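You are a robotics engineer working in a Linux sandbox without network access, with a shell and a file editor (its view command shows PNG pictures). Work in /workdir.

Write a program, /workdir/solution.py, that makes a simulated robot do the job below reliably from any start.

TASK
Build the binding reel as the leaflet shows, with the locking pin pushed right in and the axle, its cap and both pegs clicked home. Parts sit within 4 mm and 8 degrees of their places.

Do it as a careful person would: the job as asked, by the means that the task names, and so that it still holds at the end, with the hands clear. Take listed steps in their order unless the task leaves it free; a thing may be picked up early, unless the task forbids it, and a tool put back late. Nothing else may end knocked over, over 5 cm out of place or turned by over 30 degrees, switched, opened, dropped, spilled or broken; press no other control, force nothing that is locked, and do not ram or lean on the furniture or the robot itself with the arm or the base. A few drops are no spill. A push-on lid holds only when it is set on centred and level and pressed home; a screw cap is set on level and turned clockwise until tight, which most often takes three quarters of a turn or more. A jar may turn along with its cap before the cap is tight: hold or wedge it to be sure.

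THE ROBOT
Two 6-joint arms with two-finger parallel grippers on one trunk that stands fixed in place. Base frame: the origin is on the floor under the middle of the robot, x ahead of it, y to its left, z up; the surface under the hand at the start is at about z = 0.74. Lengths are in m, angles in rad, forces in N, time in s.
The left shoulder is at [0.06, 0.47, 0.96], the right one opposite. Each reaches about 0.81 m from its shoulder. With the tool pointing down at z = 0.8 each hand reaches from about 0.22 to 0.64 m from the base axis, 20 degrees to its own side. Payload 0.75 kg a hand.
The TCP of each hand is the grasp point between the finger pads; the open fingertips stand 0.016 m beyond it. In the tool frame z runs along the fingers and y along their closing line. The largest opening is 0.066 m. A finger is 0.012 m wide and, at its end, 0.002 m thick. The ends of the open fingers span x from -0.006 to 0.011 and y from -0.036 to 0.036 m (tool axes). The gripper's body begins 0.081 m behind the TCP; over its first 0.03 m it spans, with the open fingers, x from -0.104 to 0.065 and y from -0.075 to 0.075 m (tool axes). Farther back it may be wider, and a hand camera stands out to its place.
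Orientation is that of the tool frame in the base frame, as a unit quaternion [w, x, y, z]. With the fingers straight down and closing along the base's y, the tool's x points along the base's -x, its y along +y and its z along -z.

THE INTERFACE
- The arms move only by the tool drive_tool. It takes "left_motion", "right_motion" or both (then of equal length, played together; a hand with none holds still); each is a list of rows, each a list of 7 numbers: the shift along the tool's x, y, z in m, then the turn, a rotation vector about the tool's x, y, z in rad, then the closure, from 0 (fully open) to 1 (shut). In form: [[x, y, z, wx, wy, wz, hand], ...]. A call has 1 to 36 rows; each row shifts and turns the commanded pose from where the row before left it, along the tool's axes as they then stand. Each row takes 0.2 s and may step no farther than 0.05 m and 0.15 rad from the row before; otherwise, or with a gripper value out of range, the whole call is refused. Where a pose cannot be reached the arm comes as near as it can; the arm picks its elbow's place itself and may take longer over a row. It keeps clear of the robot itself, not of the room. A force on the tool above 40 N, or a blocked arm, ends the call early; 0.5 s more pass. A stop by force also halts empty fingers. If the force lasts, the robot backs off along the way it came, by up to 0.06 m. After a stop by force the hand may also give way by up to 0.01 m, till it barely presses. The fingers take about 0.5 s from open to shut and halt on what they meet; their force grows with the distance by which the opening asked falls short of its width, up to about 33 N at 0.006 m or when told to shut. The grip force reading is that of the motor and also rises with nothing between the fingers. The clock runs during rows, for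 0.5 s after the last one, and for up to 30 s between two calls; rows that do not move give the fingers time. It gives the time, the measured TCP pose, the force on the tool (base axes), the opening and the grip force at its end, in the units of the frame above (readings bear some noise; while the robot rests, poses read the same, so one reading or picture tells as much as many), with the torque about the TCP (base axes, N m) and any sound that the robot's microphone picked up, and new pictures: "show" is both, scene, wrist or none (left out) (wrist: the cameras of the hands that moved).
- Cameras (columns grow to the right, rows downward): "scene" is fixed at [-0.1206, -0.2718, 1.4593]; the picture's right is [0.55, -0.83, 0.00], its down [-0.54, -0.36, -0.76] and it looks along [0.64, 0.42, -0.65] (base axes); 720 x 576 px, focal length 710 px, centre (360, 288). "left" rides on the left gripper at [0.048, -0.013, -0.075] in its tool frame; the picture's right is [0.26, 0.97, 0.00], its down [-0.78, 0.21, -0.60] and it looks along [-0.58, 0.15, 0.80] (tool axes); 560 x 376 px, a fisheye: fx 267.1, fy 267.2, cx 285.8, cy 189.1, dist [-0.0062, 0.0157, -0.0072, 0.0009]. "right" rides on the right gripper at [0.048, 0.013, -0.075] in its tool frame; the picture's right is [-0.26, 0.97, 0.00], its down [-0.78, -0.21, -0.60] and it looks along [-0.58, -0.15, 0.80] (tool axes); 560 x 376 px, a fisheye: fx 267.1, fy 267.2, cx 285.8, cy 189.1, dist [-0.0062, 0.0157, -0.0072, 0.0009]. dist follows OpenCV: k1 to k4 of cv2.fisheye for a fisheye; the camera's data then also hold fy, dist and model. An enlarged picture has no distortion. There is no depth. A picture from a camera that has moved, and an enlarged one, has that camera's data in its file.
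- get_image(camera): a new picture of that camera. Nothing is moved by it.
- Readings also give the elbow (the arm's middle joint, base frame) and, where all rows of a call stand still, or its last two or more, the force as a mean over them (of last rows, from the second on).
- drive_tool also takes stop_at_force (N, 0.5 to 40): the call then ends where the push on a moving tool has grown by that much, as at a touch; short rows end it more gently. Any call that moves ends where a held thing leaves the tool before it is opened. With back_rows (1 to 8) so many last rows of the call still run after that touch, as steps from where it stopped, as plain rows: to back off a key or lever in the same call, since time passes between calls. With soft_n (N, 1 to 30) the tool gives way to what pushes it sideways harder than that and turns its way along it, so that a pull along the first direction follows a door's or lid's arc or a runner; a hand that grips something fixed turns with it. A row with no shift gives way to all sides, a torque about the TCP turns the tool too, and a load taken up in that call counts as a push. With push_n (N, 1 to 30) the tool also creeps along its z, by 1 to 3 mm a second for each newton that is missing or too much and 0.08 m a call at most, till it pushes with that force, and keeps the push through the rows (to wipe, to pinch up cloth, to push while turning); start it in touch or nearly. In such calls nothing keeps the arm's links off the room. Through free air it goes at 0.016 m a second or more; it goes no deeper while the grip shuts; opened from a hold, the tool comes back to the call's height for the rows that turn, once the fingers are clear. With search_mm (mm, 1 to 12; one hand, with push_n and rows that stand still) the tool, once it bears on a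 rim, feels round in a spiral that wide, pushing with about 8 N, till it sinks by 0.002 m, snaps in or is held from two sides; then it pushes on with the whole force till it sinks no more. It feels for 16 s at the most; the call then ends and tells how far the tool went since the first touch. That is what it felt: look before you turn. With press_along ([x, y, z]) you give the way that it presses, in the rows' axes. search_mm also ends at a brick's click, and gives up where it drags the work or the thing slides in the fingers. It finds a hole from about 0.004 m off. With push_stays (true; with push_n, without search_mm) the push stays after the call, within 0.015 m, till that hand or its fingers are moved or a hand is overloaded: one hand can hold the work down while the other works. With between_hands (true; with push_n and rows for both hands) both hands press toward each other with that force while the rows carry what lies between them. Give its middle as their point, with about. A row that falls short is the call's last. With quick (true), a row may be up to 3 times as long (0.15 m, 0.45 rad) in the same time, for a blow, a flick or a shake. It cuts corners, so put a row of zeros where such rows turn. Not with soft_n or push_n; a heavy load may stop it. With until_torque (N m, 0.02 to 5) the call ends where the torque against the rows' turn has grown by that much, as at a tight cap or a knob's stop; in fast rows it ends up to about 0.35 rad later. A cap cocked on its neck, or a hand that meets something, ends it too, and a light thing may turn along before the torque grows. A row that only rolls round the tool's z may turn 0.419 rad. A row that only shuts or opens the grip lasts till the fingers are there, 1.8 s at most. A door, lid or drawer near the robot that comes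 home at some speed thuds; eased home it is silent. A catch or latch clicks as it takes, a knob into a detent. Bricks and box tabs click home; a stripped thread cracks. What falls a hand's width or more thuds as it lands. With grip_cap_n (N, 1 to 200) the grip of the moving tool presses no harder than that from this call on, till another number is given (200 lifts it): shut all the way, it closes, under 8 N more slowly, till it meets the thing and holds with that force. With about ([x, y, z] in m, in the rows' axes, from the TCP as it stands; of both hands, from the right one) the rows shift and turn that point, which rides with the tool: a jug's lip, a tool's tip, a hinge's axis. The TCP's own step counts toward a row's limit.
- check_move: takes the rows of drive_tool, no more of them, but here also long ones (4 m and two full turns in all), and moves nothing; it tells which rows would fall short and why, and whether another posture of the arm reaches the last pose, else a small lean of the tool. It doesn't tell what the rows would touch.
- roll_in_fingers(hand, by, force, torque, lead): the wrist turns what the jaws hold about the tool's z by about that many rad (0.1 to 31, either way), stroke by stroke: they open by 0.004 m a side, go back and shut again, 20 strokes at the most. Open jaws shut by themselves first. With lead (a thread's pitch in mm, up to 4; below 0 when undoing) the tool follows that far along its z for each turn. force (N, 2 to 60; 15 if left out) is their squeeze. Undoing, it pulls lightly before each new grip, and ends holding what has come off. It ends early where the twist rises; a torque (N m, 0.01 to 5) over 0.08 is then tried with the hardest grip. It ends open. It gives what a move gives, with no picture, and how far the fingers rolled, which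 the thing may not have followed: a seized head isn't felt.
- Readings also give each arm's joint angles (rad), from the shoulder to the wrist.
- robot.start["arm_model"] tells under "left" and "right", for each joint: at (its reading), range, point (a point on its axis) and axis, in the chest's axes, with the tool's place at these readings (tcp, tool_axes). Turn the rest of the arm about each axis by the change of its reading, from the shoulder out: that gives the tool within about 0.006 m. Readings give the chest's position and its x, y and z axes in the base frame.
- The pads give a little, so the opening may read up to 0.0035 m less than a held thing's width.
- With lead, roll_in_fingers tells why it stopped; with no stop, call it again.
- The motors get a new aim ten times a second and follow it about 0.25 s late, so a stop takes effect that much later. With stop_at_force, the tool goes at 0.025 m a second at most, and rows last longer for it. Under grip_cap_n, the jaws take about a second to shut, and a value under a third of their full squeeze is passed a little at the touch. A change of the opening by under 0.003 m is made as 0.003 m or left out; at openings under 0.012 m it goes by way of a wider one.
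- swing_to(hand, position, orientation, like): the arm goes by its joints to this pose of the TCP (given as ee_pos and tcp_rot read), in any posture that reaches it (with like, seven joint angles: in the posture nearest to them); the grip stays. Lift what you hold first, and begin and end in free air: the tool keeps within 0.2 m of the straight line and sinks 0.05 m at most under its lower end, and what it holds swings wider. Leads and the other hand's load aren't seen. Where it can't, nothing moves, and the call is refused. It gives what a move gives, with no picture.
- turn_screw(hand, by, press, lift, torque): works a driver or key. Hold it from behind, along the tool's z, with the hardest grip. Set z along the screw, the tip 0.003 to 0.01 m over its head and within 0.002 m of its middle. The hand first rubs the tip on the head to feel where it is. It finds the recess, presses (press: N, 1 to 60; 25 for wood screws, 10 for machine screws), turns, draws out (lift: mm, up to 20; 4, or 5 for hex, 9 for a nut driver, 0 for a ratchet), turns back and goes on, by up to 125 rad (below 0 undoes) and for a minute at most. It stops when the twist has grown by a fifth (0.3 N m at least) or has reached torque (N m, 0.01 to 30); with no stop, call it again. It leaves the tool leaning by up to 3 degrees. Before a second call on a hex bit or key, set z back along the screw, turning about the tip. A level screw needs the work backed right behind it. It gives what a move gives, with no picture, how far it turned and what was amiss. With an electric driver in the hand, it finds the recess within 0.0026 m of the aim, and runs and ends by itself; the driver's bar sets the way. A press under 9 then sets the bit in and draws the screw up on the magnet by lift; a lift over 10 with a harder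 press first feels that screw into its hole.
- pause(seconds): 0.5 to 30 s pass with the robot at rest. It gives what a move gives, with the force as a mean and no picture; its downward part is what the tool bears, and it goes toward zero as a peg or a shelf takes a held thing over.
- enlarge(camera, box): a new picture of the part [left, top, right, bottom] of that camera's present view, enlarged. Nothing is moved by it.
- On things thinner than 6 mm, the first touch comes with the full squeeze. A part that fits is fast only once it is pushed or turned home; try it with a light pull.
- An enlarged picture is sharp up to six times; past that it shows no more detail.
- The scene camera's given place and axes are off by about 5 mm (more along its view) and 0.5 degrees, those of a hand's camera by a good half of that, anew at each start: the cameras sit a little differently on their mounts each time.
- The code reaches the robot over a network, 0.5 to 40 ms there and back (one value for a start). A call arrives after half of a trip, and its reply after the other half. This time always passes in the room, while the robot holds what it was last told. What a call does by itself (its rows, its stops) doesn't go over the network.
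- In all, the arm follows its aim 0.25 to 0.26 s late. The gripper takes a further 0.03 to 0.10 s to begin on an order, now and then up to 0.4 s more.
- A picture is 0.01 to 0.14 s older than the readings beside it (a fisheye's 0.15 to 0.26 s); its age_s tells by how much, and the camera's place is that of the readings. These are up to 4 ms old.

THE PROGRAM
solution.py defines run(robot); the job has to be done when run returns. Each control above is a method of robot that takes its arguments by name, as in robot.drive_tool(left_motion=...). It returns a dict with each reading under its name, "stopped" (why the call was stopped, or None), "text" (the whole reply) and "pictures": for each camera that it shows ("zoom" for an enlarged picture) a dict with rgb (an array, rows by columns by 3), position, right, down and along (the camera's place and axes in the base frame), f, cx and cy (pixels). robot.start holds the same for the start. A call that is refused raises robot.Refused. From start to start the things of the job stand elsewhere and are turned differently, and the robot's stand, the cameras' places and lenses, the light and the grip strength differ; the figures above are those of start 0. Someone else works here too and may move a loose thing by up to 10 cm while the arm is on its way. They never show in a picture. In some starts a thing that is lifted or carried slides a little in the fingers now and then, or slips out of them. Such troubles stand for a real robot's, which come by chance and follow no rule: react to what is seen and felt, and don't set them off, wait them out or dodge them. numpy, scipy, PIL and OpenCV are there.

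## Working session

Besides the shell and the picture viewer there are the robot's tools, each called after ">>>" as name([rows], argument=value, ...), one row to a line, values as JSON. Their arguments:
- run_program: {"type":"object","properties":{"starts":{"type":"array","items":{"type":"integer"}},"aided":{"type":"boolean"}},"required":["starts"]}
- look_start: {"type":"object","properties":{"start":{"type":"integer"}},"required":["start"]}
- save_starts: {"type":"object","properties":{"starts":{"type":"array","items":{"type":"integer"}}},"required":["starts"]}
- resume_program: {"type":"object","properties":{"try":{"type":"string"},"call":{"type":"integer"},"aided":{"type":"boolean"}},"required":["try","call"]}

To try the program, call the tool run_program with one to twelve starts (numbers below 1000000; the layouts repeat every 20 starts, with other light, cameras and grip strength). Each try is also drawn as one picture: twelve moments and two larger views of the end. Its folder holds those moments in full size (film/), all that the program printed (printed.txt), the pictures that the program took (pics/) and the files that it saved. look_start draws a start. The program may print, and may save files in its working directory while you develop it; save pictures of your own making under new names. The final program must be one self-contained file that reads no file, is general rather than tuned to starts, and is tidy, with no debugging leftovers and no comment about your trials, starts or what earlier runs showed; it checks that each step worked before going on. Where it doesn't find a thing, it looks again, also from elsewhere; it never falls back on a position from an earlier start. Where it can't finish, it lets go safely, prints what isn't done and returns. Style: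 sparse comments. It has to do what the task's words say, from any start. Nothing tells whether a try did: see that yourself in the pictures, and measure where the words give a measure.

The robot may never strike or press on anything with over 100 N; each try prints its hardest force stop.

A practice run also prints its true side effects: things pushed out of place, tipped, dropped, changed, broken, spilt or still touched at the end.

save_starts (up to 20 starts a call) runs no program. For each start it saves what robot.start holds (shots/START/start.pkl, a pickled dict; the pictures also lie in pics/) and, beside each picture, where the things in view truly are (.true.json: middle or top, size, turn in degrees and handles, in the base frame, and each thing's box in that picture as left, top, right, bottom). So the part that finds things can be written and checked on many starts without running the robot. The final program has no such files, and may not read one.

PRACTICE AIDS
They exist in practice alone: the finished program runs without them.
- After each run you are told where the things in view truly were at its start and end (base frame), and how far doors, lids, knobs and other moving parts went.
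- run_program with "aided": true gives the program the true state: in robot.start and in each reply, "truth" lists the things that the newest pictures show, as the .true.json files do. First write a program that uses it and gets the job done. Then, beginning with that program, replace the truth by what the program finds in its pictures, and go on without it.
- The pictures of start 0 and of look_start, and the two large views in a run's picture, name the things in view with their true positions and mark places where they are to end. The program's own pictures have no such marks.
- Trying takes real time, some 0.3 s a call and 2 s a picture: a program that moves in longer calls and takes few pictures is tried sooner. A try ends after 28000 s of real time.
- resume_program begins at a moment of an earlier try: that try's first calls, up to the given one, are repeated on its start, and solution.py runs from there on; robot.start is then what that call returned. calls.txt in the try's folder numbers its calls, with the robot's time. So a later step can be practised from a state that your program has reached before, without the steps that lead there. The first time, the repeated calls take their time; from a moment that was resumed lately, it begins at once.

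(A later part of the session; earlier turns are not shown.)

```bash
cd /workdir; cat src/kin.py src/parts.py src/slide.py
```

```text
import copy
import itertools
from collections import namedtuple
from functools import cached_property, lru_cache

import numpy as np
import cv2
from scipy import fft
from scipy.spatial import ConvexHull
from scipy.spatial.transform import Rotation

X, Y, Z = np.eye(3)


def rot(v):
    return cv2.Rodrigues(np.asarray(v, float).reshape(3))[0]


def rotvec(R):
    return Rotation.from_matrix(R).as_rotvec()


def unit(v):
    v = np.asarray(v, float)
    return v / (np.linalg.norm(v, axis=-1, keepdims=True) + 1e-12)


def pose(p=(0, 0, 0), R=None):
    T = np.eye(4)
    T[:3, 3] = p
    if R is not None:
        T[:3, :3] = R
    return T


def flat(x, y, z, yaw):
    return pose((x, y, z), rot(Z * yaw))


def along(d):
    return pose(Z * d)


def spun(a):
    return pose(R=rot(Z * a))


def inv(T):
    return pose(-T[:3, :3].T @ T[:3, 3], T[:3, :3].T)


def at(T, p):
    return np.asarray(p, float) @ T[:3, :3].T + T[:3, 3]


def yaw_of(T):
    return np.arctan2(T[1, 0], T[0, 0])


def wrap(a):
    return (a + np.pi) % (2 * np.pi) - np.pi


def apart(A, B):
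    """Shift and turn that lead from pose B to pose A, in the common axes."""
    return np.r_[A[:3, 3] - B[:3, 3], rotvec(A[:3, :3] @ B[:3, :3].T)]


def nudged(T, d):
    return pose(T[:3, 3] + d[:3], rot(d[3:]) @ T[:3, :3])


def raised(T, height):
    return along(height) @ T


def level(T):
    return flat(T[0, 3], T[1, 3], TABLE, yaw_of(T))


def aim(p, z, y):
    """Pose at p with the given z axis and its y axis as near to y as can be."""
    z = unit(z)
    x = unit(np.cross(y, z))
    return pose(p, np.c_[x, np.cross(z, x), z])


UPPER, BEND, FORE, WRIST = 0.30585, 0.19595, 0.3, 0.1997
SIDE, OTHER = {"left": 1, "right": -1}, {"left": "right", "right": "left"}
LOW = np.array([-2.0, -1.7, 0.1, -2.8, 0.15, -2.85])
HIGH = np.array([2.0, 1.2, 2.9, 2.8, 2.1, 2.85])


def shoulder(hand):
    return np.array([0.06, 0.47 * SIDE[hand], 0.96])


def chain(hand, q):
    """Tool pose, joint points and joint axes at these six joint angles."""
    s, o = SIDE[hand], shoulder(hand)
    R1 = rot(-s * q[0] * Z)
    elbow = o + R1 @ rot(Y * (q[1] + BEND)) @ Z * UPPER
    R3 = R1 @ rot(Y * (q[1] + q[2]))
    wrist = elbow + R3[:, 2] * FORE
    R4 = R3 @ rot(-s * q[3] * Z)
    R5 = R4 @ rot(Y * q[4])
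    R6 = R5 @ rot(-s * q[5] * Z)
    axes = np.array([-s * Z, R1[:, 1], R1[:, 1], -s * R3[:, 2], R4[:, 1], -s * R5[:, 2]])
    return pose(wrist + R5[:, 2] * WRIST, R6), np.array([o, o, elbow, wrist, wrist, wrist]), axes


def fk(hand, q):
    return chain(hand, q)[0]


def jacobian(hand, q):
    T, points, axes = chain(hand, q)
    return np.c_[np.cross(axes, T[:3, 3] - points), axes].T


def ik(hand, T, margin=0.0):
    """Joint angles for a tool pose, with the elbow up and the wrist not flipped; None if out of reach."""
    s = SIDE[hand]
    w = T[:3, 3] - T[:3, 2] * WRIST - shoulder(hand)
    r, d = np.hypot(w[0], w[1]), np.linalg.norm(w)
    if not 0.1 < d < UPPER + FORE - 0.002 - margin:
        return None
    q1 = -s * np.arctan2(w[1], w[0])
    upper = np.arctan2(r, w[2]) - np.arccos((UPPER ** 2 + d * d - FORE ** 2) / (2 * UPPER * d))
    fore = np.arctan2(r - UPPER * np.sin(upper), w[2] - UPPER * np.cos(upper)) % (2 * np.pi)
    M = (rot(-s * q1 * Z) @ rot(Y * fore)).T @ T[:3, :3]
    q = np.array([q1, upper - BEND, fore - upper + BEND, -s * np.arctan2(M[1, 2], M[0, 2]),
                  np.arccos(np.clip(M[2, 2], -1, 1)), -s * np.arctan2(M[2, 1], -M[2, 0])])
    return q if (q > LOW + 10 * margin).all() and (q < HIGH - 10 * margin).all() else None


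def read_pose(reply, hand):
    return pose(reply[hand + "_ee_pos"], Rotation.from_quat(np.roll(reply[hand + "_tcp_rot"], -1)).as_matrix())


def read_joints(reply, hand):
    """The six joint angles, refined by the tool's pose, which is given with more digits."""
    q = np.delete(reply[hand + "_joint angles"], 2)
    weight = np.repeat([5.5, 0.75], 3)
    A = np.vstack([jacobian(hand, q) * weight[:, None], np.eye(6)])
    return q + np.linalg.lstsq(A, np.r_[apart(read_pose(reply, hand), fk(hand, q)) * weight, np.zeros(6)], None)[0]


TABLE, TRAY, DECK = 0.74, 0.748, 0.022
SOCKET = np.array([-0.08, 0.022, DECK])
PEG_HOLES = np.array([[-0.05, -0.062, DECK], [0.002, -0.062, DECK]])
PIN_HEIGHT, AXLE_HEIGHT = 0.015, 0.1
HANDLE = np.array([0.027, 0, 0])
TIP = np.array([0.0037, 0.0, 0.0164])


def span(middle, half):
    return middle - half, middle + half


def base_shape():
    x, y, _ = SOCKET
    s = Shape().box(span(0, 0.13), span(0, 0.085), (0.002, DECK), WALNUT, foot=0.4)
    s.box(span(x, 0.0237), span(y, 0.0317), (DECK, 0.0517), WALNUT, foot=0.3, sides=0.6)
    s.frame(span(x, 0.0124), span(y, 0.0205), 0.0517, hole=True)
    for k in (1, -1):
        s.bore((x, y + k * 0.0317, DECK + PIN_HEIGHT), Y, 0.005, 0.4)
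    for hole in PEG_HOLES:
        s.bore(hole, Z, 0.0042)
    return s


def post_shape():
    s = Shape().box(span(0, 0.0119), span(0, 0.0199), (0, 0.12), WOOD)
    s.bore((0, 0.0199, PIN_HEIGHT), Y, 0.0048).bore((0, -0.0199, PIN_HEIGHT), Y, 0.0048)
    return s.bore((0.0122, 0, AXLE_HEIGHT), X, 0.013).bore((0.0122, 0, AXLE_HEIGHT), X, 0.0054, 0.6)


def wheel(radius, half, colour, bevel, mouth):
    s = Shape().rod(span(0, half), radius, colour, (bevel, bevel))
    return s.bore(Z * half, Z, mouth).bore(-Z * half, Z, mouth)


def peg_shape():
    s = Shape().rod((0.012, 0.042), 0.007, WOOD).rod((0, 0.012), 0.004, WOOD, (0.0015, 0), (1, 0))
    return s.rod((0.042, 0.056), 0.004, WOOD, (0, 0.0015), (0, 1))


def bar_shape():
    s = Shape().box(span(0, 0.0379), span(0, 0.0108), (0, 0.0119), WALNUT, foot=0.5)
    return s.bore((0.026, 0, 0.0119), Z, 0.0046).bore((-0.026, 0, 0.0119), Z, 0.0046)


def tray_shape(colour, cradles):
    s = Shape(0.0008).block(span(0, 0.145), span(0, 0.12), (0, 0.008), colour)
    for k in (1, -1):
        s.block(span(k * 0.1475, 0.0025), span(0, 0.125), (0, 0.009), WOOD)
        s.block(span(0, 0.15), span(k * 0.1225, 0.0025), (0, 0.009), WOOD)
    for x, y, dx, dy, top in np.array(cradles) / 1000:
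        s.block(span(x, dx), span(y, dy), (0.008, top), WOOD)
    s.frame(span(0, 0.15), span(0, 0.125), 0.009, 0.5).frame(span(0, 0.15), span(0, 0.125), 0, 0.3)
    return s.frame(span(0, 0.145), span(0, 0.12), 0.009)


def with_handle(shape):
    return shape.rod((0.004, 0.03), 0.0065, WOOD, (0, 0.0015), (0.5, 1), HANDLE[:2])


SHAPES = {
    # The cradles' blocks: middle, half size and top, in mm.
    "red tray": tray_shape(PINK, [
        (85, 70, 29, 21, 28), (100, -20, 10, 10, 24), (100, -80, 10, 10, 24), (-96, 75, 7, 12, 13),
        (-33, 68.5, 4, 2.5, 17), (-33, 81.5, 4, 2.5, 17), (-54.5, -4, 4, 4, 26), (-35.5, -4, 4, 4, 26),
        (-54.5, -70, 4, 4, 26), (-35.5, -70, 4, 4, 26)]),
    "green tray": tray_shape(GREEN, [
        (-70, 52, 16, 7, 13), (-70, 52, 6, 14, 13.5), (-70, -29, 16, 8, 13.5), (-70, -30, 6, 16, 13.5),
        (75, 81, 20, 10, 30), (75, 81, 30, 4, 14), (75, 14, 15, 22, 23), (75, 14, 26, 15, 14),
        (75, -54, 20, 10, 30), (75, -54, 30, 4, 14)]),
    "base": base_shape(),
    "post": post_shape(),
    "pin": Shape().rod((0, 0.066), 0.004, BRASS, (0.0015, 0), (1, 0)).rod((0.066, 0.086), 0.009, RED, (0, 0.002)),
    "axle": Shape().rod((0, 0.104), 0.005, ANY, (0.0015, 0.0015)).rod((0.016, 0.0205), 0.008, ANY),
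    "spacer": wheel(0.013, 0.008, BLACK, 0.0008, 0.007),
    "plain disc": wheel(0.055, 0.004, TEAL, 0.0015, 0.007),
    "roll": wheel(0.0377, 0.016, RED, 0, 0.013),
    "crank disc": with_handle(wheel(0.055, 0.004, YELLOW, 0.0015, 0.007)),
    "cap": Shape(0.00025).rod((0, 0.018), 0.0137, RED, (0.0007, 0.0007)).bore((0, 0, 0), Z, 0.0067)
                         .rod((0.018, 0.0198), 0.0073, RED, ends=(0, 0.5)),
    "first peg": peg_shape(),
    "second peg": peg_shape(),
    "bar": bar_shape(),
}
KNUCKLE = ((-21, -30), (20, -30), (25, -35), (27.5, -42), (26.5, -49), (21, -56), (18, -81), (-21, -81), (-27, -44))


@lru_cache(256)
def hand_shape(gap_mm):
    s = Shape()
    for k in (1, -1):
        def spot(x, y, z):
            return TIP[0] + x / 1000, k * (gap_mm / 2 + y + 0.1 * (16.4 - z)) / 1000, z / 1000
        s.hull([spot(x, y, 16.4) for x in (-4.8, 4.8) for y in (0.2, 1.2)]
               + [spot(x, y, -30) for x, y in ((-21, 0.2), (19.7, 0.2), (-15, 17.6), (14, 17.6))], BLACK)
        s.hull([spot(x * narrow, y, z) for x, z in KNUCKLE for y, narrow in ((0.2, 1), (19, 0.72))], BLACK)
        s.path([spot(-21.6, 0, -30), spot(-5, 0, 16.4), spot(5, 0, 16.4), spot(20, 0, -30)])
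        s.path([spot(4.4, 0, -30), spot(-1.35, 0, -1.25), spot(-11.6, 0, -30)], hole=True)
    s.block(span(0, 0.033), span(0, 0.076), (-0.11, -0.081), BLACK)
    s.block((0.033, 0.065), span(0, 0.036), (-0.105, -0.07), BLACK)
    s.block((-0.121, -0.033), span(0, 0.028), (-0.152, -0.085), BLACK)
    return s.block(span(0, 0.033), span(0, 0.033), (-0.225, -0.11), BLACK)


def arm_shape(hand, q):
    root, _, elbow, wrist = chain(hand, q)[1][:4]
    return Shape().beam(root, elbow, 0.045).beam(elbow, wrist, 0.035)


def lying(x, y, z, heading):
    """A round part with its z level at that heading and its x pointing down."""
    return flat(x, y, z, np.radians(heading)) @ pose(R=rot(Y * np.pi / 2))


def on_axle(height):
    return lying(SOCKET[0] + 0.012 + height, SOCKET[1], DECK + AXLE_HEIGHT, 0)


# Each part goes in along its -z: where it waits, its place on the base, and how far from that it first engages.
Part = namedtuple("Part", "tray cradle host place stroke")
PARTS = {
    "post": Part("red tray", flat(0.085, 0.07, 0.008, -np.pi / 2), "base", pose(SOCKET), 0.03),
    "pin": Part("red tray", lying(-0.019, 0.075, 0.017, 180), "base",
                lying(SOCKET[0], SOCKET[1] + 0.034, DECK + PIN_HEIGHT, -90), 0.066),
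    "axle": Part("red tray", lying(-0.045, 0.024, 0.025, -90), "post", on_axle(-0.016), 0.016),
    "spacer": Part("green tray", lying(-0.07, 0.052, 0.021, -90), "axle", on_axle(0.0143), 0.0817),
    "plain disc": Part("green tray", lying(0.075, 0.081, 0.063, -90), "axle", on_axle(0.0263), 0.0657),
    "roll": Part("green tray", lying(0.075, 0.014, 0.046, -90), "axle", on_axle(0.0463), 0.0577),
    "crank disc": Part("green tray", lying(0.075, -0.054, 0.063, -90), "axle", on_axle(0.0663), 0.0257),
    "cap": Part("green tray", lying(-0.07, -0.02, 0.022, -90), "axle", on_axle(0.0715), 0.0165),
    "first peg": Part("red tray", pose((0.1, -0.02, 0.008)), "base", pose(PEG_HOLES[0] - 0.012 * Z), 0.012),
    "second peg": Part("red tray", pose((0.1, -0.08, 0.008)), "base", pose(PEG_HOLES[1] - 0.012 * Z), 0.012),
    "bar": Part("red tray", None, "base", pose(PEG_HOLES.mean(0) + 0.03 * Z), 0.014),
}


# On the table's plane, points and directions are complex numbers.
BASE_HALF, TRAY_HALF = 0.13 + 0.085j, 0.15 + 0.125j
BASE_DRAG, BASE_RADIUS = 9.0, 0.125
Shove = namedtuple("Shove", "point force length")
SHOVES = Shove(*map(np.array, zip(*[
    (k * point, k * inward * np.exp(1j * skew), length)
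    for point, inward in [(x + 0.085j, -1j) for x in (-0.108, -0.055, 0, 0.055, 0.108)]
    + [(0.13 + y * 1j, -1) for y in (-0.062, 0, 0.062)]
    for k in (1, -1) for skew in (-0.4, -0.2, 0, 0.2, 0.4) for length in (0.014, 0.026, 0.042, 0.06)])))


def planar(T):
    return T[0, 3] + 1j * T[1, 3], yaw_of(T)


def spatial(c, z=0.0):
    return np.stack(np.broadcast_arrays(np.real(c), np.imag(c), z), -1)


def shoved(place, yaw, shove, part=1.0):
    """Where the base gets to when it is pushed at a point of its edge."""
    turn = (np.conj(shove.point) * shove.force).imag / BASE_RADIUS ** 2 * shove.length * part
    return place + shove.force * shove.length * part * np.exp(1j * (yaw + turn / 2)), yaw + turn


def base_clearance(world, place, yaw):
    """How far the base there keeps from the trays, the leaflet and the table's front edge."""
    def corners(c, a, half):
        return [c + k * np.exp(1j * a) * h for k in (1, -1) for h in (half, np.conj(half))]

    def outside(points, c, a, half):
        local = [(p - c) * np.exp(-1j * a) for p in points]
        return [np.maximum(abs(p.real) - half.real, abs(p.imag) - half.imag) for p in local]

    trays, own = [planar(world.pose(name)) for name in OWNER], corners(place, yaw, BASE_HALF)
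    gaps = [0.21 - abs((p - (trays[0][0] + trays[1][0]) / 2).real + 0.005) for p in own]
    for tray in trays:
        gaps += outside(own, *tray, TRAY_HALF) + outside(corners(*tray, TRAY_HALF), place, yaw, BASE_HALF)
    return np.min(gaps, 0)


def station_rating(rooms, B):
    """How easily the hands reach their work with the base at pose B."""
    return min(max(rooms[OWNER[PARTS[name].tray]].ease(B @ PARTS[name].place @ spun(spin) @ grasp.pose)[1]
                   for spin in spins for grasp in HOLDS[name].grasps[-2:])
               for name, spins in (("post", [0]), ("roll", [-1.2, 1.2]), ("cap", [-1.2, -0.9, 0.9, 1.2])))


def base_station(world):
    """Where the base has to stand for both hands to reach their work, with the axle toward the robot."""
    rooms, options = {hand: Room(world, hand) for hand in SIDE}, []
    middle = np.mean([world.pose(name)[0, 3] for name in OWNER])
    for x in middle + np.arange(-0.06, 0.001, 0.015):
        for yaw in np.radians([160, 167, 174, 181]):
            for y in np.arange(0.07, 0.28, 0.01):
                free, B = base_clearance(world, x + 1j * y, yaw), flat(x, y, TABLE, yaw)
                if free > 0.02:
                    options.append((min(station_rating(rooms, B), 0.9) + min(free, 0.035) * 5 + 0.2 * yaw - 0.3 * (x + y), B))
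    return best(options)[1]


def within_reach(world, point, force):
    """Roughly, whether either hand can push there in that direction without its shoulder giving way too far."""
    fine = False
    for hand in SIDE:
        arm = point - complex(*shoulder(hand)[:2])
        near = np.min([abs(arm - 0.216 * force * lean) for lean in (0.3, 0.3 + 0.5j, 0.3 - 0.5j, 0.5j, -0.5j)], 0)
        fine |= (near < 0.57) & (abs(arm * (np.conj(arm) * force).imag) < 0.42)
    return fine & ((point - 0.03 * force).real < leaflet_foot(world) - 0.01)


def first_shove(world, goal, allowed, depth=14, beam=300):
    """The number of the shove that begins the best way toward the goal, by a beam search; None if none is worth it."""
    def left(place, yaw):
        turn = np.maximum(abs(yaw - heading) - 0.07, 0)
        return np.maximum(abs(place - target) - 0.012, 0) / (0.012 + 0.06 * np.minimum(turn, 0.3)) + turn / 0.05

    place, yaw = map(np.atleast_1d, planar(world.pose("base")))
    target, heading = planar(goal)
    heading, first, visited = yaw[0] + wrap(heading - yaw[0]), None, []
    least, chosen = min(0.014, base_clearance(world, place, yaw)[0] - 0.002), (left(place, yaw)[0], None)
    for step in range(1, depth):
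        if chosen[0] <= 0.4 * step:
            break
        ends = [shoved(place[:, None], yaw[:, None], SHOVES, part) for part in (0, 0.5, 1)]
        fine = np.all([within_reach(world, p + SHOVES.point * np.exp(1j * a), SHOVES.force * np.exp(1j * a))
                       for p, a in ends[::2]] + [base_clearance(world, *end) > least for end in ends[1:]], 0)
        row, column = np.nonzero(fine & (allowed | (step > 1)))
        place, yaw, first = ends[2][0][row, column], ends[2][1][row, column], column if step == 1 else first[row]
        cells = np.round([place.real / 0.01, place.imag / 0.01, yaw / 0.05]).T @ (1, 1e3, 1e6)
        order = np.argsort(left(place, yaw))
        order = order[np.sort(np.unique(cells[order], return_index=True)[1])]
        order = order[~np.isin(cells[order], visited)][:beam]
        if not len(order):
            break
        place, yaw, first, visited = place[order], yaw[order], first[order], np.r_[visited, cells[order]]
        chosen = min(chosen, (left(place, yaw)[0] + 0.4 * step, first[0]), key=lambda pair: pair[0])
    return chosen[1]


def shove_poses(world, shove, hands):
    """The hand and its poses for a shove, from beside the base's edge to the end: (score, (hand, poses))."""
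    place, yaw = planar(world.pose("base"))
    track = [p + np.exp(1j * a) * shove.point for p, a in (shoved(place, yaw, shove, t) for t in np.linspace(0, 1, 5))]
    ahead = spatial(shove.force * np.exp(1j * shoved(place, yaw, shove, 0.5)[1]))
    side, options = np.cross(Z, ahead), []
    for hand in hands:
        room = Room(world, hand, 0, skip=("base", *ROBOT))
        for lean in (0.4, 0.2, 0.0):
            for sway in (-0.7, -0.35, 0, 0.35, 0.7):
                for k in (1, -1):
                    back = ahead * (0.005 + 0.004 * (0.4 - lean) / 0.4)
                    poses = [aim(spatial(p, TABLE + 0.011) - back, lean * ahead + sway * side - Z, k * side) @ pose(-TIP)
                             for p in track]
                    begin = pose(-0.012 * spatial(shove.force * np.exp(1j * yaw))) @ poses[0]
                    score = room.rate([begin, raised(begin, 0.05), poses[2], poses[4]], 0.005)
                    options.append((score * (1 + lean - 0.3 * abs(sway)), (hand, [begin, *poses])))
    return best(options)


def plan_shove(world, goal, hands):
    """The next shove, its hand and its poses; None if the base can't be brought nearer to the goal."""
    allowed = np.ones(len(SHOVES.point), bool)
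    while (i := first_shove(world, goal, allowed)) is not None:
        shove = Shove(*(column[i] for column in SHOVES))
        score, (hand, poses) = shove_poses(world, shove, hands)
        if score > 0.2:
            return shove, hand, poses
        allowed &= (SHOVES.point != shove.point) | (SHOVES.length < shove.length)
```

```bash
cd /workdir; cat src/world.py src/eyes.py src/colours.py src/find.py
```

```text
class World:
    """Kalman filter over a tree of frames (hands, cameras, things) and the offsets of the arms' joints."""

    WOBBLE = doubt(0.8, 0.25)

    def __init__(self, start):
        self.q = {hand: read_joints(start, hand) for hand in SIDE}
        self.gap = {hand: start[hand + "_finger_gap"] for hand in SIDE}
        self.offsets = {hand: np.zeros(6) for hand in SIDE}
        self.local, self.parent, self.slot, self.clicks = {}, {}, {}, 0
        self.P = np.zeros((0, 0))
        for hand in SIDE:
            self.reset(hand + " joints", np.diag([0.022, 0.02, 0.022, 0.045, 0.04, 0.06]) ** 2)
            self.put(hand, None, np.eye(4), self.WOBBLE)

    def reset(self, name, cov):
        if name not in self.slot:
            self.slot[name] = slice(len(self.P), len(self.P) + 6)
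            self.P = np.pad(self.P, (0, 6))
        i = self.slot[name]
        self.P[i] = self.P[:, i] = 0
        self.P[i, i] = cov

    def put(self, name, parent, T, cov):
        self.local[name], self.parent[name] = T, parent
        self.reset(name, cov)

    def loosen(self, name, cov):
        self.P[self.slot[name], self.slot[name]] += cov

    def play(self, name):
        """The covariance of a small move that a thing can make unnoticed, where it now is."""
        parent, T = self.parent[name], self.local[name]
        if parent in SIDE:
            return carried(doubt((1.2, 0.15, 1.2), (0.5, 2.5, 0.5)), inv(T) @ pose(TIP))
        if name not in PARTS:
            return doubt((1.5, 1.5, 0.02), (0.02, 0.02, 0.6))
        if parent != PARTS[name].host:
            return carried(doubt((1.5, 1.5, 0.3), (0.7, 0.7, 2)), pose(R=T[:3, :3].T))
        if name == "post":
            return carried(doubt(0.2, (0.6, 1.2, 0.4)), along(PIN_HEIGHT))
        return doubt((0.2, 0.2, 0.2 if name == "axle" else 1.5), (0.7, 0.7, 0.1))

    def shake(self, *names):
        for name in names:
            self.loosen(name, self.play(name))

    def read(self, reply):
        """Take in new readings. What the joint offsets don't explain of a hand's place changes as it moves."""
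        self.clicks += "snap" in reply["text"] or "click" in reply["text"]
        for hand in SIDE:
            q, i = read_joints(reply, hand), self.slot[hand]
            keep = np.exp(-max(np.linalg.norm(q - self.q[hand]) - 0.003, 0) / 0.8)
            self.P[i] *= keep
            self.P[:, i] *= keep
            self.loosen(hand, (1 - keep ** 2) * self.WOBBLE)
            self.local[hand] = stepped(np.eye(4), keep * step_of(np.eye(4), self.local[hand]))
            self.q[hand], self.gap[hand] = q, reply[hand + "_finger_gap"]

    def tool(self, hand, q):
        return fk(hand, q + self.offsets[hand]) @ self.local[hand]

    def joints_for(self, hand, T, margin=0.0):
        q = ik(hand, T @ inv(self.local[hand]), margin)
        return None if q is None else q - self.offsets[hand]

    def pose(self, name):
        if name in SIDE:
            return self.tool(name, self.q[name])
        return np.eye(4) if name is None else self.pose(self.parent[name]) @ self.local[name]

    def bodies(self):
        found = {name: (shape, self.pose(name)) for name, shape in SHAPES.items() if name in self.local}
        for hand in SIDE:
            found[hand] = hand_shape(round(self.gap[hand] * 1000)), self.pose(hand)
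            found[hand + " arm"] = arm_shape(hand, self.q[hand] + self.offsets[hand]), np.eye(4)
        return found

    def family(self, name):
        """A thing and all that it carries."""
        return [name] + [member for child, parent in self.parent.items() if parent == name for member in self.family(child)]

    def slope(self, name):
        """How the frame shifts and turns, in its own axes, with each of the filter's states."""
        if name is None:
            return np.zeros((6, len(self.P)))
        J = adjoint(inv(self.local[name])) @ self.slope(self.parent[name])
        J[:, self.slot[name]] = np.eye(6)
        if name in SIDE:
            back = np.kron(np.eye(2), self.pose(name)[:3, :3].T)
            J[:, self.slot[name + " joints"]] = back @ jacobian(name, self.q[name] + self.offsets[name])
        return J

    def relation(self, a, b):
        M = inv(self.pose(a)) @ self.pose(b)
        return M, self.slope(b) - adjoint(inv(M)) @ self.slope(a)

    def between(self, a, b):
        """The pose of b in the frame of a, and its covariance in the axes of b."""
        M, J = self.relation(a, b)
        return M, J @ self.P @ J.T

    def attach(self, name, parent):
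        (M, J), i = self.relation(parent, name), self.slot[name]
        self.P[i] = J @ self.P
        self.P[:, i] = self.P @ J.T
        self.local[name], self.parent[name] = M, parent

    def observe(self, a, b, seen):
        local, offsets, x = dict(self.local), dict(self.offsets), np.zeros(len(self.P))
        soften = np.linalg.inv(np.eye(6) + seen.info @ doubt(0.08, 0.06))
        info, pull = soften @ seen.info, soften @ seen.pull
        for _ in range(3):
            M, J = self.relation(a, b)
            gain = self.P @ J.T @ np.linalg.inv(np.eye(6) + info @ J @ self.P @ J.T)
            x = gain @ (pull + info @ (J @ x - step_of(seen.pose, M)))
            self.local = {name: stepped(T, x[self.slot[name]]) for name, T in local.items()}
            self.offsets = {hand: offsets[hand] + x[self.slot[hand + " joints"]] for hand in SIDE}
        self.P -= gain @ info @ J @ self.P
        self.P = (self.P + self.P.T) / 2


def white_of(rgb):
    """The camera's colour cast, from the pixels that are nearly grey and not greenish."""
    rgb = np.asarray(rgb, float)[::3, ::3, :3].reshape(-1, 3)
    value, green = rgb.max(1), 2 * rgb[:, 1] > 1.04 * (rgb[:, 0] + rgb[:, 2])
    white = np.median(rgb[(value - rgb.min(1) < 0.2 * value) & (value > 90) & (value < 245) & ~green], 0)
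    return white / white.mean()


class Eyes:
    """Takes pictures and tells the world's filter where the things in them are."""

    def __init__(self, robot, world):
        self.robot, self.world, self.lens, self.white = robot, world, {}, {}
        for camera, data in robot.start["pictures"].items():
            self.white[camera] = white_of(data["rgb"])
            pic = self.lens[camera] = Picture(data, self.white[camera])
            if camera in SIDE:
                mount = inv(read_pose(robot.start, camera)) @ pic.pose
                world.put(camera + " camera", camera, mount, doubt((3, 3, 5), 0.35))
            else:
                world.put("scene camera", None, pic.pose, doubt((4, 4, 7), 0.4))

    def shoot(self, camera, spots=()):
        """The whole view, and an enlarged picture of each ball (centre, radius) that is in it."""
        self.world.read(self.robot.pause(seconds=0.5))
        lens, view = self.lens[camera], inv(self.world.pose(camera + " camera"))
        shots = [self.robot.get_image(camera=camera)["pictures"][camera]]
        for centre, radius in spots:
            c = at(view, centre)
            px, half = lens.project(c), max(radius / np.linalg.norm(c) * lens.f[0], 45)
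            if c[2] > 0 and lens.shows(px, 10) and half < 190:
                px = np.clip(px, half, np.maximum(lens.size - half, half))
                box = np.clip(np.r_[px - half, px + half], 0, np.tile(lens.size, 2))
                shots.append(self.robot.enlarge(camera=camera, box=[int(b) for b in box])["pictures"]["zoom"])
        return [Picture(data, self.white[camera]) for data in shots]

    def match(self, camera, pics, name, looser=0):
        view = inv(self.world.pose(camera + " camera"))
        bodies = {other: (shape, view @ T) for other, (shape, T) in self.world.bodies().items()}
        M, cov = self.world.between(camera + " camera", name)
        shape = bodies.pop(name)[0]
        return fit(pics, shape, M, 2 * cov + doubt(0.5, 0.2) + looser, list(bodies.values()))

    def measure(self, camera, pics, name):
        """Refine where a thing is; tells whether it was seen. A poor match is tried again with more leeway."""
        seen, leeway = self.match(camera, pics, name), 0
        if seen is None or seen.support < 40 * seen.share:
            return False
        for wider in (3, 8):
            if seen.share < 0.72 - 0.02 * wider:
                play = wider ** 2 * (self.world.play(name) if name in SHAPES else doubt(1.5, 0.2))
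                other = self.match(camera, pics, name, play)
                if other and other.share > max(seen.share + 0.13, 0.6) and other.support > 1.15 * seen.support:
                    seen, leeway = other, play
        loose = name in PARTS and self.world.parent[name] not in (*SIDE, PARTS[name].host)
        good = seen.share > (0.58 if name == "base" else 0.42) and seen.support > 25 and seen.firm >= 0.25 * loose - 0.01
        if good:
            self.world.loosen(name if name in SHAPES else name + " camera", leeway)
            self.world.observe(camera + " camera", name, seen)
        return good

    def look(self, camera, names, spots=()):
        pics = self.shoot(camera, spots)
        return {name for name in names if self.measure(camera, pics, name)}

    def sightings(self, camera, name, middle, reach, spots=()):
        """Fits, the likeliest first, for a thing that lies loose within that reach of a point."""
        world, pics, options = self.world, self.shoot(camera, spots), []
        view, shape = inv(world.pose(camera + " camera")), SHAPES[name]
        others = {other: (shape, view @ T) for other, (shape, T) in world.bodies().items()}
        load = {member: inv(others[name][1]) @ others.pop(member)[1] for member in world.family(name)[::-1]}
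        for score, T in likely_poses(world, camera, pics[0], name, middle, reach):
            around = [*others.values(), *[(SHAPES[member], view @ T @ load[member]) for member in load if member != name]]
            leeway = doubt((8, 8, 10), 3) if name in SUPPORTS else carried(doubt(4, 7), pose(shape.middle))
            seen = fit(pics, shape, view @ T, leeway, around)
            if seen and seen.share > 0.5 and name == "crank disc":
                seen = fit(pics, shape, turned_to_handle(pics[-1], view, seen.pose, around), leeway, around)
            if seen and seen.share > 0.5 and seen.support > 20 and score > 0.5:
                merit = seen.share / 2 if name in SUPPORTS else (seen.firm + 0.05) * coloured(pics[-1], shape, seen.pose, around)
                options.append((score * seen.share ** 2 * merit, seen))
        return [seen for rating, seen in sorted(options, key=lambda pair: -pair[0]) if rating > 0.05]

    def suppose(self, name, T):
        """Take it that a loose thing is near that pose."""
        if name in SUPPORTS:
            self.world.put(name, None, level(T), doubt((30, 30, 0.3), (0.1, 0.1, 10)))
        else:
            self.world.put(name, None, T, carried(doubt((30, 30, 4), 10), pose(SHAPES[name].middle, T[:3, :3].T)))

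    def confirm(self, camera, name, middle, radius):
        """Find a loose thing from close by; tells whether it is there beyond doubt."""
        reach = np.full(2, 0.025 + 0.3 * radius)
        for seen in self.sightings(camera, name, middle[:2], reach, [(middle, radius + 0.015)])[:1]:
            if seen.share > 0.6 if name in SUPPORTS else seen.firm > (0.55 if name == "bar" else 0.3):
                T = self.world.pose(camera + " camera") @ seen.pose
                self.suppose(name, T)
                self.world.observe(camera + " camera", name, seen)
                return True
        return False

    def calibrate(self, hand):
        """Find how the hand's camera sits from the outlines of its open fingers."""
        return self.look(hand, [hand], [(at(self.world.pose(hand), (0.004, 0, 0)), 0.055)])


# Hue range in degrees and least saturation; steel mirrors its surroundings and has no colour.
ANY, WOOD, WALNUT, TEAL, YELLOW, RED, BRASS, GREEN, PINK, BLACK = range(10)
COLOURS = {WOOD: (24, 42, 0.25), WALNUT: (5, 36, 0.1), TEAL: (150, 195, 0.2), YELLOW: (38, 58, 0.45),
           RED: (-14, 13, 0.5), BRASS: (20, 62, 0.35), GREEN: (80, 145, 0.13), PINK: (-20, 12, 0.22)}


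def looks_like(rgb, colour):
    """From 0 to 1, how well each pixel has that colour."""
    hsv = cv2.cvtColor(np.clip(rgb, 0, None).astype(np.float32) / 255, cv2.COLOR_RGB2HSV)
    hue, sat, value = (hsv[..., 0] + 60) % 360 - 60, hsv[..., 1], hsv[..., 2]
    if colour == ANY:
        return np.clip((0.3 - sat) / 0.1, 0, 1)
    if colour == BLACK:
        return np.clip((0.5 - value) / 0.1, 0, 1) * np.clip((0.09 - sat * value) / 0.04, 0, 1)
    low, high, least = COLOURS[colour]
    if high < 70:
        # Where red is overexposed, warm colours turn paler and yellower.
        glare = np.clip((value - 0.86) / 0.08, 0, 1)
        high, least = high * (1 + 0.45 * glare), least * (1 - 0.5 * glare)
    return np.clip(np.minimum(hue - low, high - hue) / 5 + 1, 0, 1) * np.clip((sat - least) / 0.08 + 1, 0, 1)


# The directions, in a thing's own frame, that may point down when it lies loose.
WHEEL_RESTS = X, -Z, -Z - 0.3 * X, -Z - 0.7 * X, -Z - 1.7 * X
RESTS = {"post": (-Z, X, -X, Y, -Y), "pin": (X - 0.076 * Z,), "axle": (X + 0.036 * Z,), "spacer": (X, -Z),
         "plain disc": WHEEL_RESTS, "roll": WHEEL_RESTS, "crank disc": WHEEL_RESTS, "cap": (X, Z, -Z),
         "first peg": (X, -Z), "second peg": (X, -Z), "bar": (-Z, Y)}
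SUPPORTS = "base", "red tray", "green tray"


def field_for(world, name):
    """The middle and half size of the part of the table where a thing may be."""
    if name in SUPPORTS:
        return np.array([0.46, 0.2]), np.array([0.3, 0.66])
    left, right = (world.pose(tray)[:2, 3] for tray in ("red tray", "green tray"))
    return (left + right) / 2 + (0.015, 0), np.array([0.22, (left - right)[1] / 2 + 0.26])


def resting_poses(name):
    """Ways in which a thing can lie on a level support with its middle over the origin."""
    shape, poses = SHAPES[name], []
    for down in RESTS.get(name, [-Z]):
        T = inv(aim(shape.middle, -down, X if abs(down[1]) > 0.5 else Y))
        T = raised(T, -at(T, shape.corners)[:, 2].min())
        alike = shape.tubes and abs(down[2]) == 1 and down[0] == 0
        poses += [spun(yaw) @ T for yaw in np.linspace(0, 2 * np.pi, 1 if alike else 48, endpoint=False)]
    return poses


def support_height(bodies, point):
    tops = [bodies[name][1][2, 3] + (DECK if name == "base" else TRAY - TABLE) for name in SUPPORTS
            if name in bodies and (abs(at(inv(bodies[name][1]), point)[:2]) < SHAPES[name].corners[:, :2].max(0)).all()]
    return max(tops, default=TABLE)


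def edge_field(image, faint):
    """Edge strengths from 0 to 1 as complex numbers whose angles are twice those of the edges."""
    g = (cv2.Scharr(image, -1, 1, 0) + 1j * cv2.Scharr(image, -1, 0, 1)) / 16
    g = (np.atleast_3d(g) ** 2).sum(2)
    return g / (np.abs(g) + faint ** 2)


def top_view(pic, camera, grid, colours, others, window):
    """The picture laid on a level grid, as planes of evidence for these colours and for edges.

    With a window, colours count only where they stand out from so many cells around.
    """
    eye, local = camera[:3, 3], at(inv(camera), grid)
    pixel = np.linalg.norm(local, axis=2).min() / pic.f[0]
    pic = pic.reduced(max(int(np.linalg.norm(grid[0, 1] - grid[0, 0]) / pixel), 1))
    px = pic.project(local)
    rgb, coarse = pic.sample(pic.rgb, px), grid[::3, ::3]
    rays, hidden = unit(coarse - eye).reshape(-1, 3), False
    for name, (shape, T) in others.items():
        far, colour = shape.first_hit(at(inv(T), eye), rays @ T[:3, :3])
        hidden |= np.isfinite(far) & ((colour == WOOD) | (name not in SUPPORTS))
    hidden = cv2.resize(hidden.reshape(coarse.shape[:2]).astype(np.float32), grid.shape[1::-1])
    tone, unlike = np.log(rgb + 25), 1
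    if window:
        ground = np.log(cv2.medianBlur(np.uint8(np.clip(rgb, 0, 255)), window | 1) + np.float32(25))
        unlike = np.clip(np.linalg.norm(tone - ground, axis=2) / 0.2 - 0.25, 0, 1)
    edges = edge_field(tone, 0.12)
    planes = [looks_like(rgb, colour) * unlike for colour in colours] + [edges.real, edges.imag]
    return np.float32(planes * ((1 - hidden) * pic.shows(px, 1) * (local[..., 2] > 0)))


def stencil(solids, T, eye, centre, cell, half, colours):
    """What the planes of a top view would show round `centre` with these (colour, corners) at pose T."""
    paint = np.zeros((2 * half + 1,) * 2, np.uint8)
    for colour, corners in sorted(solids, key=lambda solid: at(T, solid[1])[:, 2].max()):
        rays = at(T, corners) - eye
        spots = (eye + rays * (centre[2] - eye[2]) / rays[:, 2:] - centre)[:, 1::-1] / cell + half
        cv2.fillConvexPoly(paint, cv2.convexHull(np.round(spots * 8).astype(np.int32)), colour + 1, shift=3)
    body = np.float32(paint > 0)
    ring, edges = cv2.dilate(body, np.ones((7, 7))) - body, edge_field(cv2.blur(body, (3, 3)), 0.4)
    planes = [(inside - ring * inside.sum() / (ring.sum() + 1)) / body.sum()
              for inside in (np.float32(paint == colour + 1) for colour in colours)]
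    return np.float32(planes + [part / np.abs(edges).sum() for part in (edges.real, edges.imag)])


def likely_poses(world, camera, pic, name, middle, reach, count=12):
    """Where a thing, with all that it carries, may lie within that reach of a point, by matching its silhouette."""
    shape, view, tile = SHAPES[name], world.pose(camera + " camera"), 56
    others, eye = world.bodies(), view[:3, 3]
    solids = [(solid.colour, at(inv(world.pose(name)) @ others[member][1], solid.points))
              for member in world.family(name) for solid in SHAPES[member].solids]
    others = {other: body for other, body in others.items() if other not in world.family(name)}
    colours = list({colour for colour, _ in solids})
    cell = max(shape.radius / 24, 0.001)
    half, poses, found = int(shape.radius / cell * 1.5) + 8, resting_poses(name), []
    counts, size = np.ceil(np.multiply(reach, 2) / cell / tile).astype(int), tile + 2 * half
    x, y = (m + (np.arange(n * tile + 2 * half) - half - n * tile / 2) * cell for m, n in zip(middle, counts))
    height = TABLE + (shape.middle[2] if name in SUPPORTS else 0.02)
    grid = np.dstack([*np.meshgrid(x, y, indexing="ij"), np.full((len(x), len(y)), height)])
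    planes = top_view(pic, view, grid, colours, others, name in PARTS and int(2.5 * np.median(np.ptp(shape.corners, axis=0)) / cell))
    for i, j in np.ndindex(*counts):
        patch = planes[:, i * tile:i * tile + size, j * tile:j * tile + size]
        if patch[:len(colours)].sum() < 40:
            continue
        centre, spectrum = grid[i * tile + size // 2, j * tile + size // 2], fft.rfft2(patch, (160, 160))
        floor = support_height(others, centre) if name in PARTS else TABLE
        for T in poses:
            lift = floor + at(T, shape.middle)[2] - height
            T = pose(centre + (centre - eye) * lift / (height - eye[2]) - Z * at(T, shape.middle)[2]) @ T
            wanted = fft.rfft2(stencil(solids, T, eye, centre, cell, half, colours), (160, 160))
            _, score, _, spot = cv2.minMaxLoc(fft.irfft2((spectrum * wanted.conj()).sum(0))[:tile, :tile])
            shift = (np.array(spot[::-1]) - tile // 2) * cell * (1 + lift / (height - eye[2]))
            if (abs(at(T, shape.middle)[:2] + shift - middle) < np.add(reach, 0.01)).all():
                found.append((score, pose(np.r_[shift, 0]) @ T))
    kept = []
    for score, T in sorted(found, key=lambda pair: -pair[0]):
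        if len(kept) < count and all(np.linalg.norm(at(T, shape.middle) - at(other, shape.middle)) > shape.radius / 3
                                     or np.linalg.norm(apart(T, other)[3:]) > 0.45 for _, other in kept):
            kept.append((score, T))
    if name in PARTS and PARTS[name].cradle is not None:
        T = world.pose(PARTS[name].tray) @ PARTS[name].cradle
        kept += [(1, T)] * bool((abs(at(T, shape.middle)[:2] - middle) < reach).all())
    return kept


def turned_to_handle(pic, view, M, others):
    """The crank disc's pose, turned and flipped to where its handle shows or else lies hidden near the ground."""
    points, options = SHAPES["crank disc"].solids[1].points, []
    points = np.vstack([points, (points + points.mean(0)) / 2])
    for flip, spin in itertools.product((0, np.pi), np.arange(48) * np.pi / 24):
        N = M @ pose(R=rot(X * flip)) @ spun(spin)
        c = at(N, points)
        shown = pic.shows(pic.project(c))
        for shape, T in [(SHAPES["plain disc"], M), *others]:
            shown &= shape.first_hit(inv(T)[:3, 3], unit(c) @ T[:3, :3])[0] > np.linalg.norm(c, axis=1) - 0.002
        rgb = pic.sample(pic.rgb, pic.project(c)[None])
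        evidence = np.mean(shown * (2 * looks_like(rgb, WOOD) - looks_like(rgb, YELLOW) - 1))
        options.append((evidence - abs(at(inv(view), c)[:, 2].min() - TRAY), N))
    return max(options, key=lambda pair: pair[0])[1]
```

```bash
cd /workdir; cat exp/dev.py; cat tmp/ed.py; cat tmp/c3.py; cat tmp/lg.py; cat tmp/v.py; ls runs | tail -30; df -h /workdir | tail -1
```

```text
import pickle, time, os
np.set_printoptions(suppress=True, precision=2, linewidth=200)
say, TRACE = print, open("trace.txt", "w", buffering=1)
def print(*a, **k): say(*a, **k, file=TRACE)
T0 = time.time()
MM = np.array([1e3] * 3 + [57.3] * 3)
TRUE = {"reel base": "base", "reel post": "post", "locking pin": "pin", "binding roll": "roll", "guide bar": "bar",
        "reel axle": "axle", "axle cap": "cap", "guide peg": "peg", "green parts tray": "green tray", "red parts tray": "red tray"}


class Spy:
    """Development wrapper: counts calls and keeps replies."""
    def __init__(self, robot, n=0):
        self.r, self.n, self.start, self.Refused, self.truth, self.log = robot, n, robot.start, robot.Refused, {}, []
        self.note(robot.start)

    def note(self, reply):
        for t in reply.get("truth") or []:
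            self.truth[TRUE.get(t["name"], t["name"])] = dict(t, n=self.n)
        if "t" in reply:
            self.last = reply

    def __getattr__(self, name):
        if name.startswith("__"): raise AttributeError(name)
        def call(**kw):
            self.n += 1
            if time.time() - T0 > 7000 or self.last["t"] > 3500: raise TimeoutError("dev limit")
            reply = getattr(self.r, name)(**kw)
            self.note(reply)
            self.log.append((self.n, name, kw, {k: v for k, v in reply.items() if k != "pictures"}))
            odd = [l for l in reply["text"].split("\n") if not l.startswith(("t:", "left_e", "right_e", "left_mean", "right_mean", "left_tcp", "right_tcp", "left_con", "right_con", "left_mom", "right_mom", "left_fin", "right_fin", "left_grip_f", "right_grip_f", "left_joint", "right_joint", "chest", "left joints", "right joints", "stops so far"))] if "t" in reply else []
            if odd: print("   #%d" % self.n, name, odd, reply["stopped"] or "")
            return reply
        return call

    def __getstate__(self):
        return {}


def true_flat(spy, name):
    t = spy.truth[name]
    yaw = np.radians(t["yaw"])
    if "tray" in name: yaw = wrap(2 * (yaw + np.pi / 2)) / 2
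    return flat(t["centre"][0], t["centre"][1], TABLE, yaw)


def overlay(pic, items, others=()):
    im = np.ascontiguousarray(np.clip(pic.rgb, 0, 255).astype(np.uint8)[..., ::-1])
    for k, (shape, M) in enumerate(items):
        e = visible_edges(pic, shape, M, [o for j, o in enumerate(items) if j != k] + list(others), 4.0)
        if len(e["p"]):
            o, s = edge_peaks(pic, e, 3, 1)
            for p, oo, ss in zip(e["px"], o[:, 0], s[:, 0]):
                x, y = np.round(p).astype(int)
                im[y:y + 2, x:x + 2] = (0, 255, 0) if abs(oo) < 1.5 and ss > .15 else (255, 0, 255)
    return im


_match, _look, _shoot, _find, _mount, _slide, _survey, _init = Eyes.match, Eyes.look, Eyes.shoot, Eyes.sightings, Job.mount, Job.slide_base, Job.survey, Job.__init__
def match(self, camera, pics, name, *a, **k):
    M = self.world.between(camera + " camera", name)[0]
    f = _match(self, camera, pics, name, *a, **k)
    d = step_of(M, f.pose) * MM if f else 0
    self.notes.append(f"{name} {f.share:.2f}/{f.firm:.2f}/{f.support:.0f} {np.linalg.norm(d[:3]):.1f}mm {np.linalg.norm(d[3:]):.1f}d" if f else name + " -")
    return f
def small(w): return dict(w.__dict__, P=w.P.astype(np.float32))
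def shoot(self, camera, *a, **k):
    self.notes = []
    pics = _shoot(self, camera, *a, **k)
    os.makedirs("looks", exist_ok=True)
    jpg = lambda p: cv2.imencode(".jpg", np.clip(p.rgb, 0, 255).round().astype(np.uint8)[..., ::-1], [cv2.IMWRITE_JPEG_QUALITY, 97, cv2.IMWRITE_JPEG_SAMPLING_FACTOR, cv2.IMWRITE_JPEG_SAMPLING_FACTOR_444])[1]
    pickle.dump((camera, self.world.__dict__, [dict(p.__dict__, rgb=jpg(p), tone=None) for p in pics]), open("looks/%04d.pkl" % self.robot.n, "wb"))
    return pics
def look(self, camera, *a, **k):
    seen = _look(self, camera, *a, **k)
    print(f" #{self.robot.n} {camera[0]}:", "; ".join(self.notes))
    pickle.dump(small(self.world), open("looks/%04d.after" % self.robot.n, "wb"))
    return seen
def find(self, camera, name, *a, **k):
    seen = _find(self, camera, name, *a, **k)
    t = self.robot.truth.get("peg" if "peg" in name else name); V = self.world.pose(camera + " camera")
    print(f" #{self.robot.n} find {camera[0]} {name} {bool(seen)}", *[f"{f.share:.2f}/{f.firm:.2f}/{f.support:.0f} {(at(V @ f.pose, SHAPES[name].middle) * 1000).round()}" for f in seen[:3]], "true", t and t["centre"], t and t.get("tilt"))
    return seen
_confirm = Eyes.confirm
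def confirm(self, *a):
    ok = _confirm(self, *a)
    pickle.dump(small(self.world), open("looks/%04d.after" % self.robot.n, "wb"))
    return ok
Eyes.confirm = confirm
def stamp(job, tag):
    print(f"== {tag} call {job.robot.n} t {job.robot.last['t']} real {time.time() - T0:.0f} cpu {time.process_time():.0f}")
def mount(self, name):
    try: _mount(self, name)
    finally: truly(self, name); stamp(self, name)
def slide(self):
    _slide(self); stamp(self, "slid")
def survey(self):
    _survey(self); stamp(self, "survey")
def init(self, robot):
    _init(self, Spy(robot)); JOBS.append(self)
JOBS = []
Eyes.match, Eyes.look, Eyes.shoot, Eyes.sightings, Job.mount, Job.slide_base, Job.survey, Job.__init__ = match, look, shoot, find, mount, slide, survey, init


def truly(job, name):
    spy = job.robot
    if "base" not in spy.truth: return
    B = true_flat(spy, "base")
    t = spy.truth.get("peg" if "peg" in name else name)
    if t: print("  TRUE", name, "age", spy.n - t["n"], (at(inv(B), t["centre"]) - at(PARTS[name].place, SHAPES[name].middle)) * 1000, "tilt", t["tilt"], "base", spy.truth["base"]["centre"], spy.truth["base"]["yaw"])


_run = run
def run(robot):
    import traceback
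    try:
        _run(robot)
        say(*[l[:150] for l in open("trace.txt") if l.startswith(("Giving", "Trying"))][-4:], "END")
    except BaseException:
        print(traceback.format_exc()); say("FAILED", traceback.format_exc().split("\n")[-2])
    pickle.dump(JOBS[0].robot.log, open("log.pkl", "wb"))
    stamp(JOBS[0], "end")
def sub(path, old, new, n=1):
    s = open(path).read()
    assert s.count(old) >= 1, (path, old)
    open(path, "w").write(s.replace(old, new, n))
def between(path, a, b, new):
    s = open(path).read(); i = s.index(a); j = s.index(b, i) if b else len(s)
    open(path, "w").write(s[:i] + new + s[j:])
# usage: run look call hand : nearest bodies to the hand (and its arm) after that call
exec(open('/workdir/tmp/v.py').read().split("if __na"+"me__")[0])
run,look=sys.argv[1],int(sys.argv[2]); hand=sys.argv[3]
cam,W,pics=load_look(run,look,True); L=pickle.load(open(glob.glob(f'/workdir/runs/{run}*')[0]+'/log.pkl','rb'))
for call in map(int,sys.argv[4:]):
    r=[l for l in L if l[0]==call][0][3]; W.read(r); B=W.bodies()
    S,T=B[hand]; P=at(T,S.skin); out=[]
    for n,(s,N) in B.items():
        if n.startswith(hand) or W.parent.get(n)==hand: continue
        c=s.clearance(at(inv(N),P),.06); i=c.argmin()
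        if c[i]<.04: out.append(f'{n} {c[i]*1000:.0f} at {(S.skin[i]*1000).round()} on {(at(inv(N),P[i])*1000).round()}')
    print(call,out); 
    for h in SIDE: print('   ',h,'elbow/wrist/tcp',chain(h,W.q[h]+W.offsets[h])[1][2:4].round(3).tolist(),W.pose(h)[:3,3].round(3).tolist(),'x',W.pose(h)[:3,0],'z',W.pose(h)[:3,2])
# usage: lg.py run from to [hand]
exec(open('/workdir/tmp/lib.py').read())
L=pickle.load(open(sorted(glob.glob(f'/workdir/runs/{sys.argv[1]}*'))[0]+'/log.pkl','rb'))
for n,name,kw,r in L:
    if int(sys.argv[2])<=n<=int(sys.argv[3]) and 't' in r and name=='drive_tool':
        h=sys.argv[4] if len(sys.argv)>4 else 'left' if 'left_motion' in kw else 'right'
        rows=np.array(kw.get('left_motion') or kw.get('right_motion'))
        print(n,r['t'],'L' if 'left_motion' in kw else 'R',len(rows),'c%.2f'%rows[-1,6],np.array(r[h+'_ee_pos'])*1000,'F',r[h+'_contact_force'],'M',r[h+'_moment'],'gap',r[h+'_finger_gap'],*(['q',np.delete(r[h+'_joint angles'],2)] if os.environ.get('Q') else []),(r['stopped'] or '')[30:70], 'SNAP'*('snap' in r['text']),'THUD'*('thud' in r['text']))
# usage: v.py run size look[:pic] ...   overlays of the estimates after each look -> tmp/a.png
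exec(open('/workdir/tmp/lib.py').read())
def mk(cls,d): o=cls.__new__(cls); o.__dict__.update(d); return o
def load_look(run,n,after=True):
    d=sorted(glob.glob(f'/workdir/runs/{run}*'))[0]+'/looks/%04d'%n
    cam,w,pics=pickle.load(open(d+'.pkl','rb'))
    if after and os.path.exists(d+'.after'): w=pickle.load(open(d+'.after','rb'))
    out=[]
    for p in pics:
        p=mk(Picture,p); p.rgb=(cv2.imdecode(p.rgb,1)[...,::-1] if p.rgb.dtype==np.uint8 else p.rgb).astype(np.float32); p.tone=np.log(p.rgb+25); out.append(p)
    return cam,mk(World,w),out
def shown(cam,W,pic,raw=False,hands=False):
    if raw: return np.clip(pic.rgb,0,255).astype(np.uint8)[...,::-1].copy()
    V=inv(W.pose(cam+' camera')); B={n:(s,V@T) for n,(s,T) in W.bodies().items()}
    return draw(pic,[v for n,v in B.items() if 'arm' not in n and (hands or n not in SIDE)],others=[v for n,v in B.items() if 'arm' in n or (n in SIDE and not hands)])
if __name__=='__main__':
    run,size=sys.argv[1],int(sys.argv[2]); ims=[]
    for a in sys.argv[3:]:
        raw='r' in a; hands='h' in a; before='b' in a; a=a.strip('rhb'); n,_,i=a.partition(':')
        cam,W,pics=load_look(run,int(n),not before)
        for k in ([int(i)] if i else range(len(pics))):
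            k=min(k,len(pics)-1); im=shown(cam,W,pics[k],raw,hands)
            if not raw and size<500:
                r=shown(cam,W,pics[k],True); m=cv2.dilate((im!=r).any(2).astype(np.uint8),np.ones((2,2)))>0
                g=(im[...,1]==255)&(im[...,0]==0); g=cv2.dilate(g.astype(np.uint8),np.ones((2,2)))>0
                r[m]=(255,0,255); r[g]=(0,255,0); im=r
            cv2.putText(im,f'{n} {cam}',(5,25),0,.8,(255,255,0),2); ims.append(im)
    mont(ims,1400//size,'/workdir/tmp/a.png',size)
040_start57
040_start58
041_start61
041_start63
041_start66
041_start68
041_start70
041_start75
042_start20
042_start21
042_start22
042_start23
042_start25
042_start28
043_start22
043_start24
043_start25
043_start28
044_start100
044_start101
044_start102
044_start103
044_start104
044_start105
044_start106
044_start107
044_start108
044_start109
044_start110
044_start111
/dev/vda        252G   12G   70G  15% /
```

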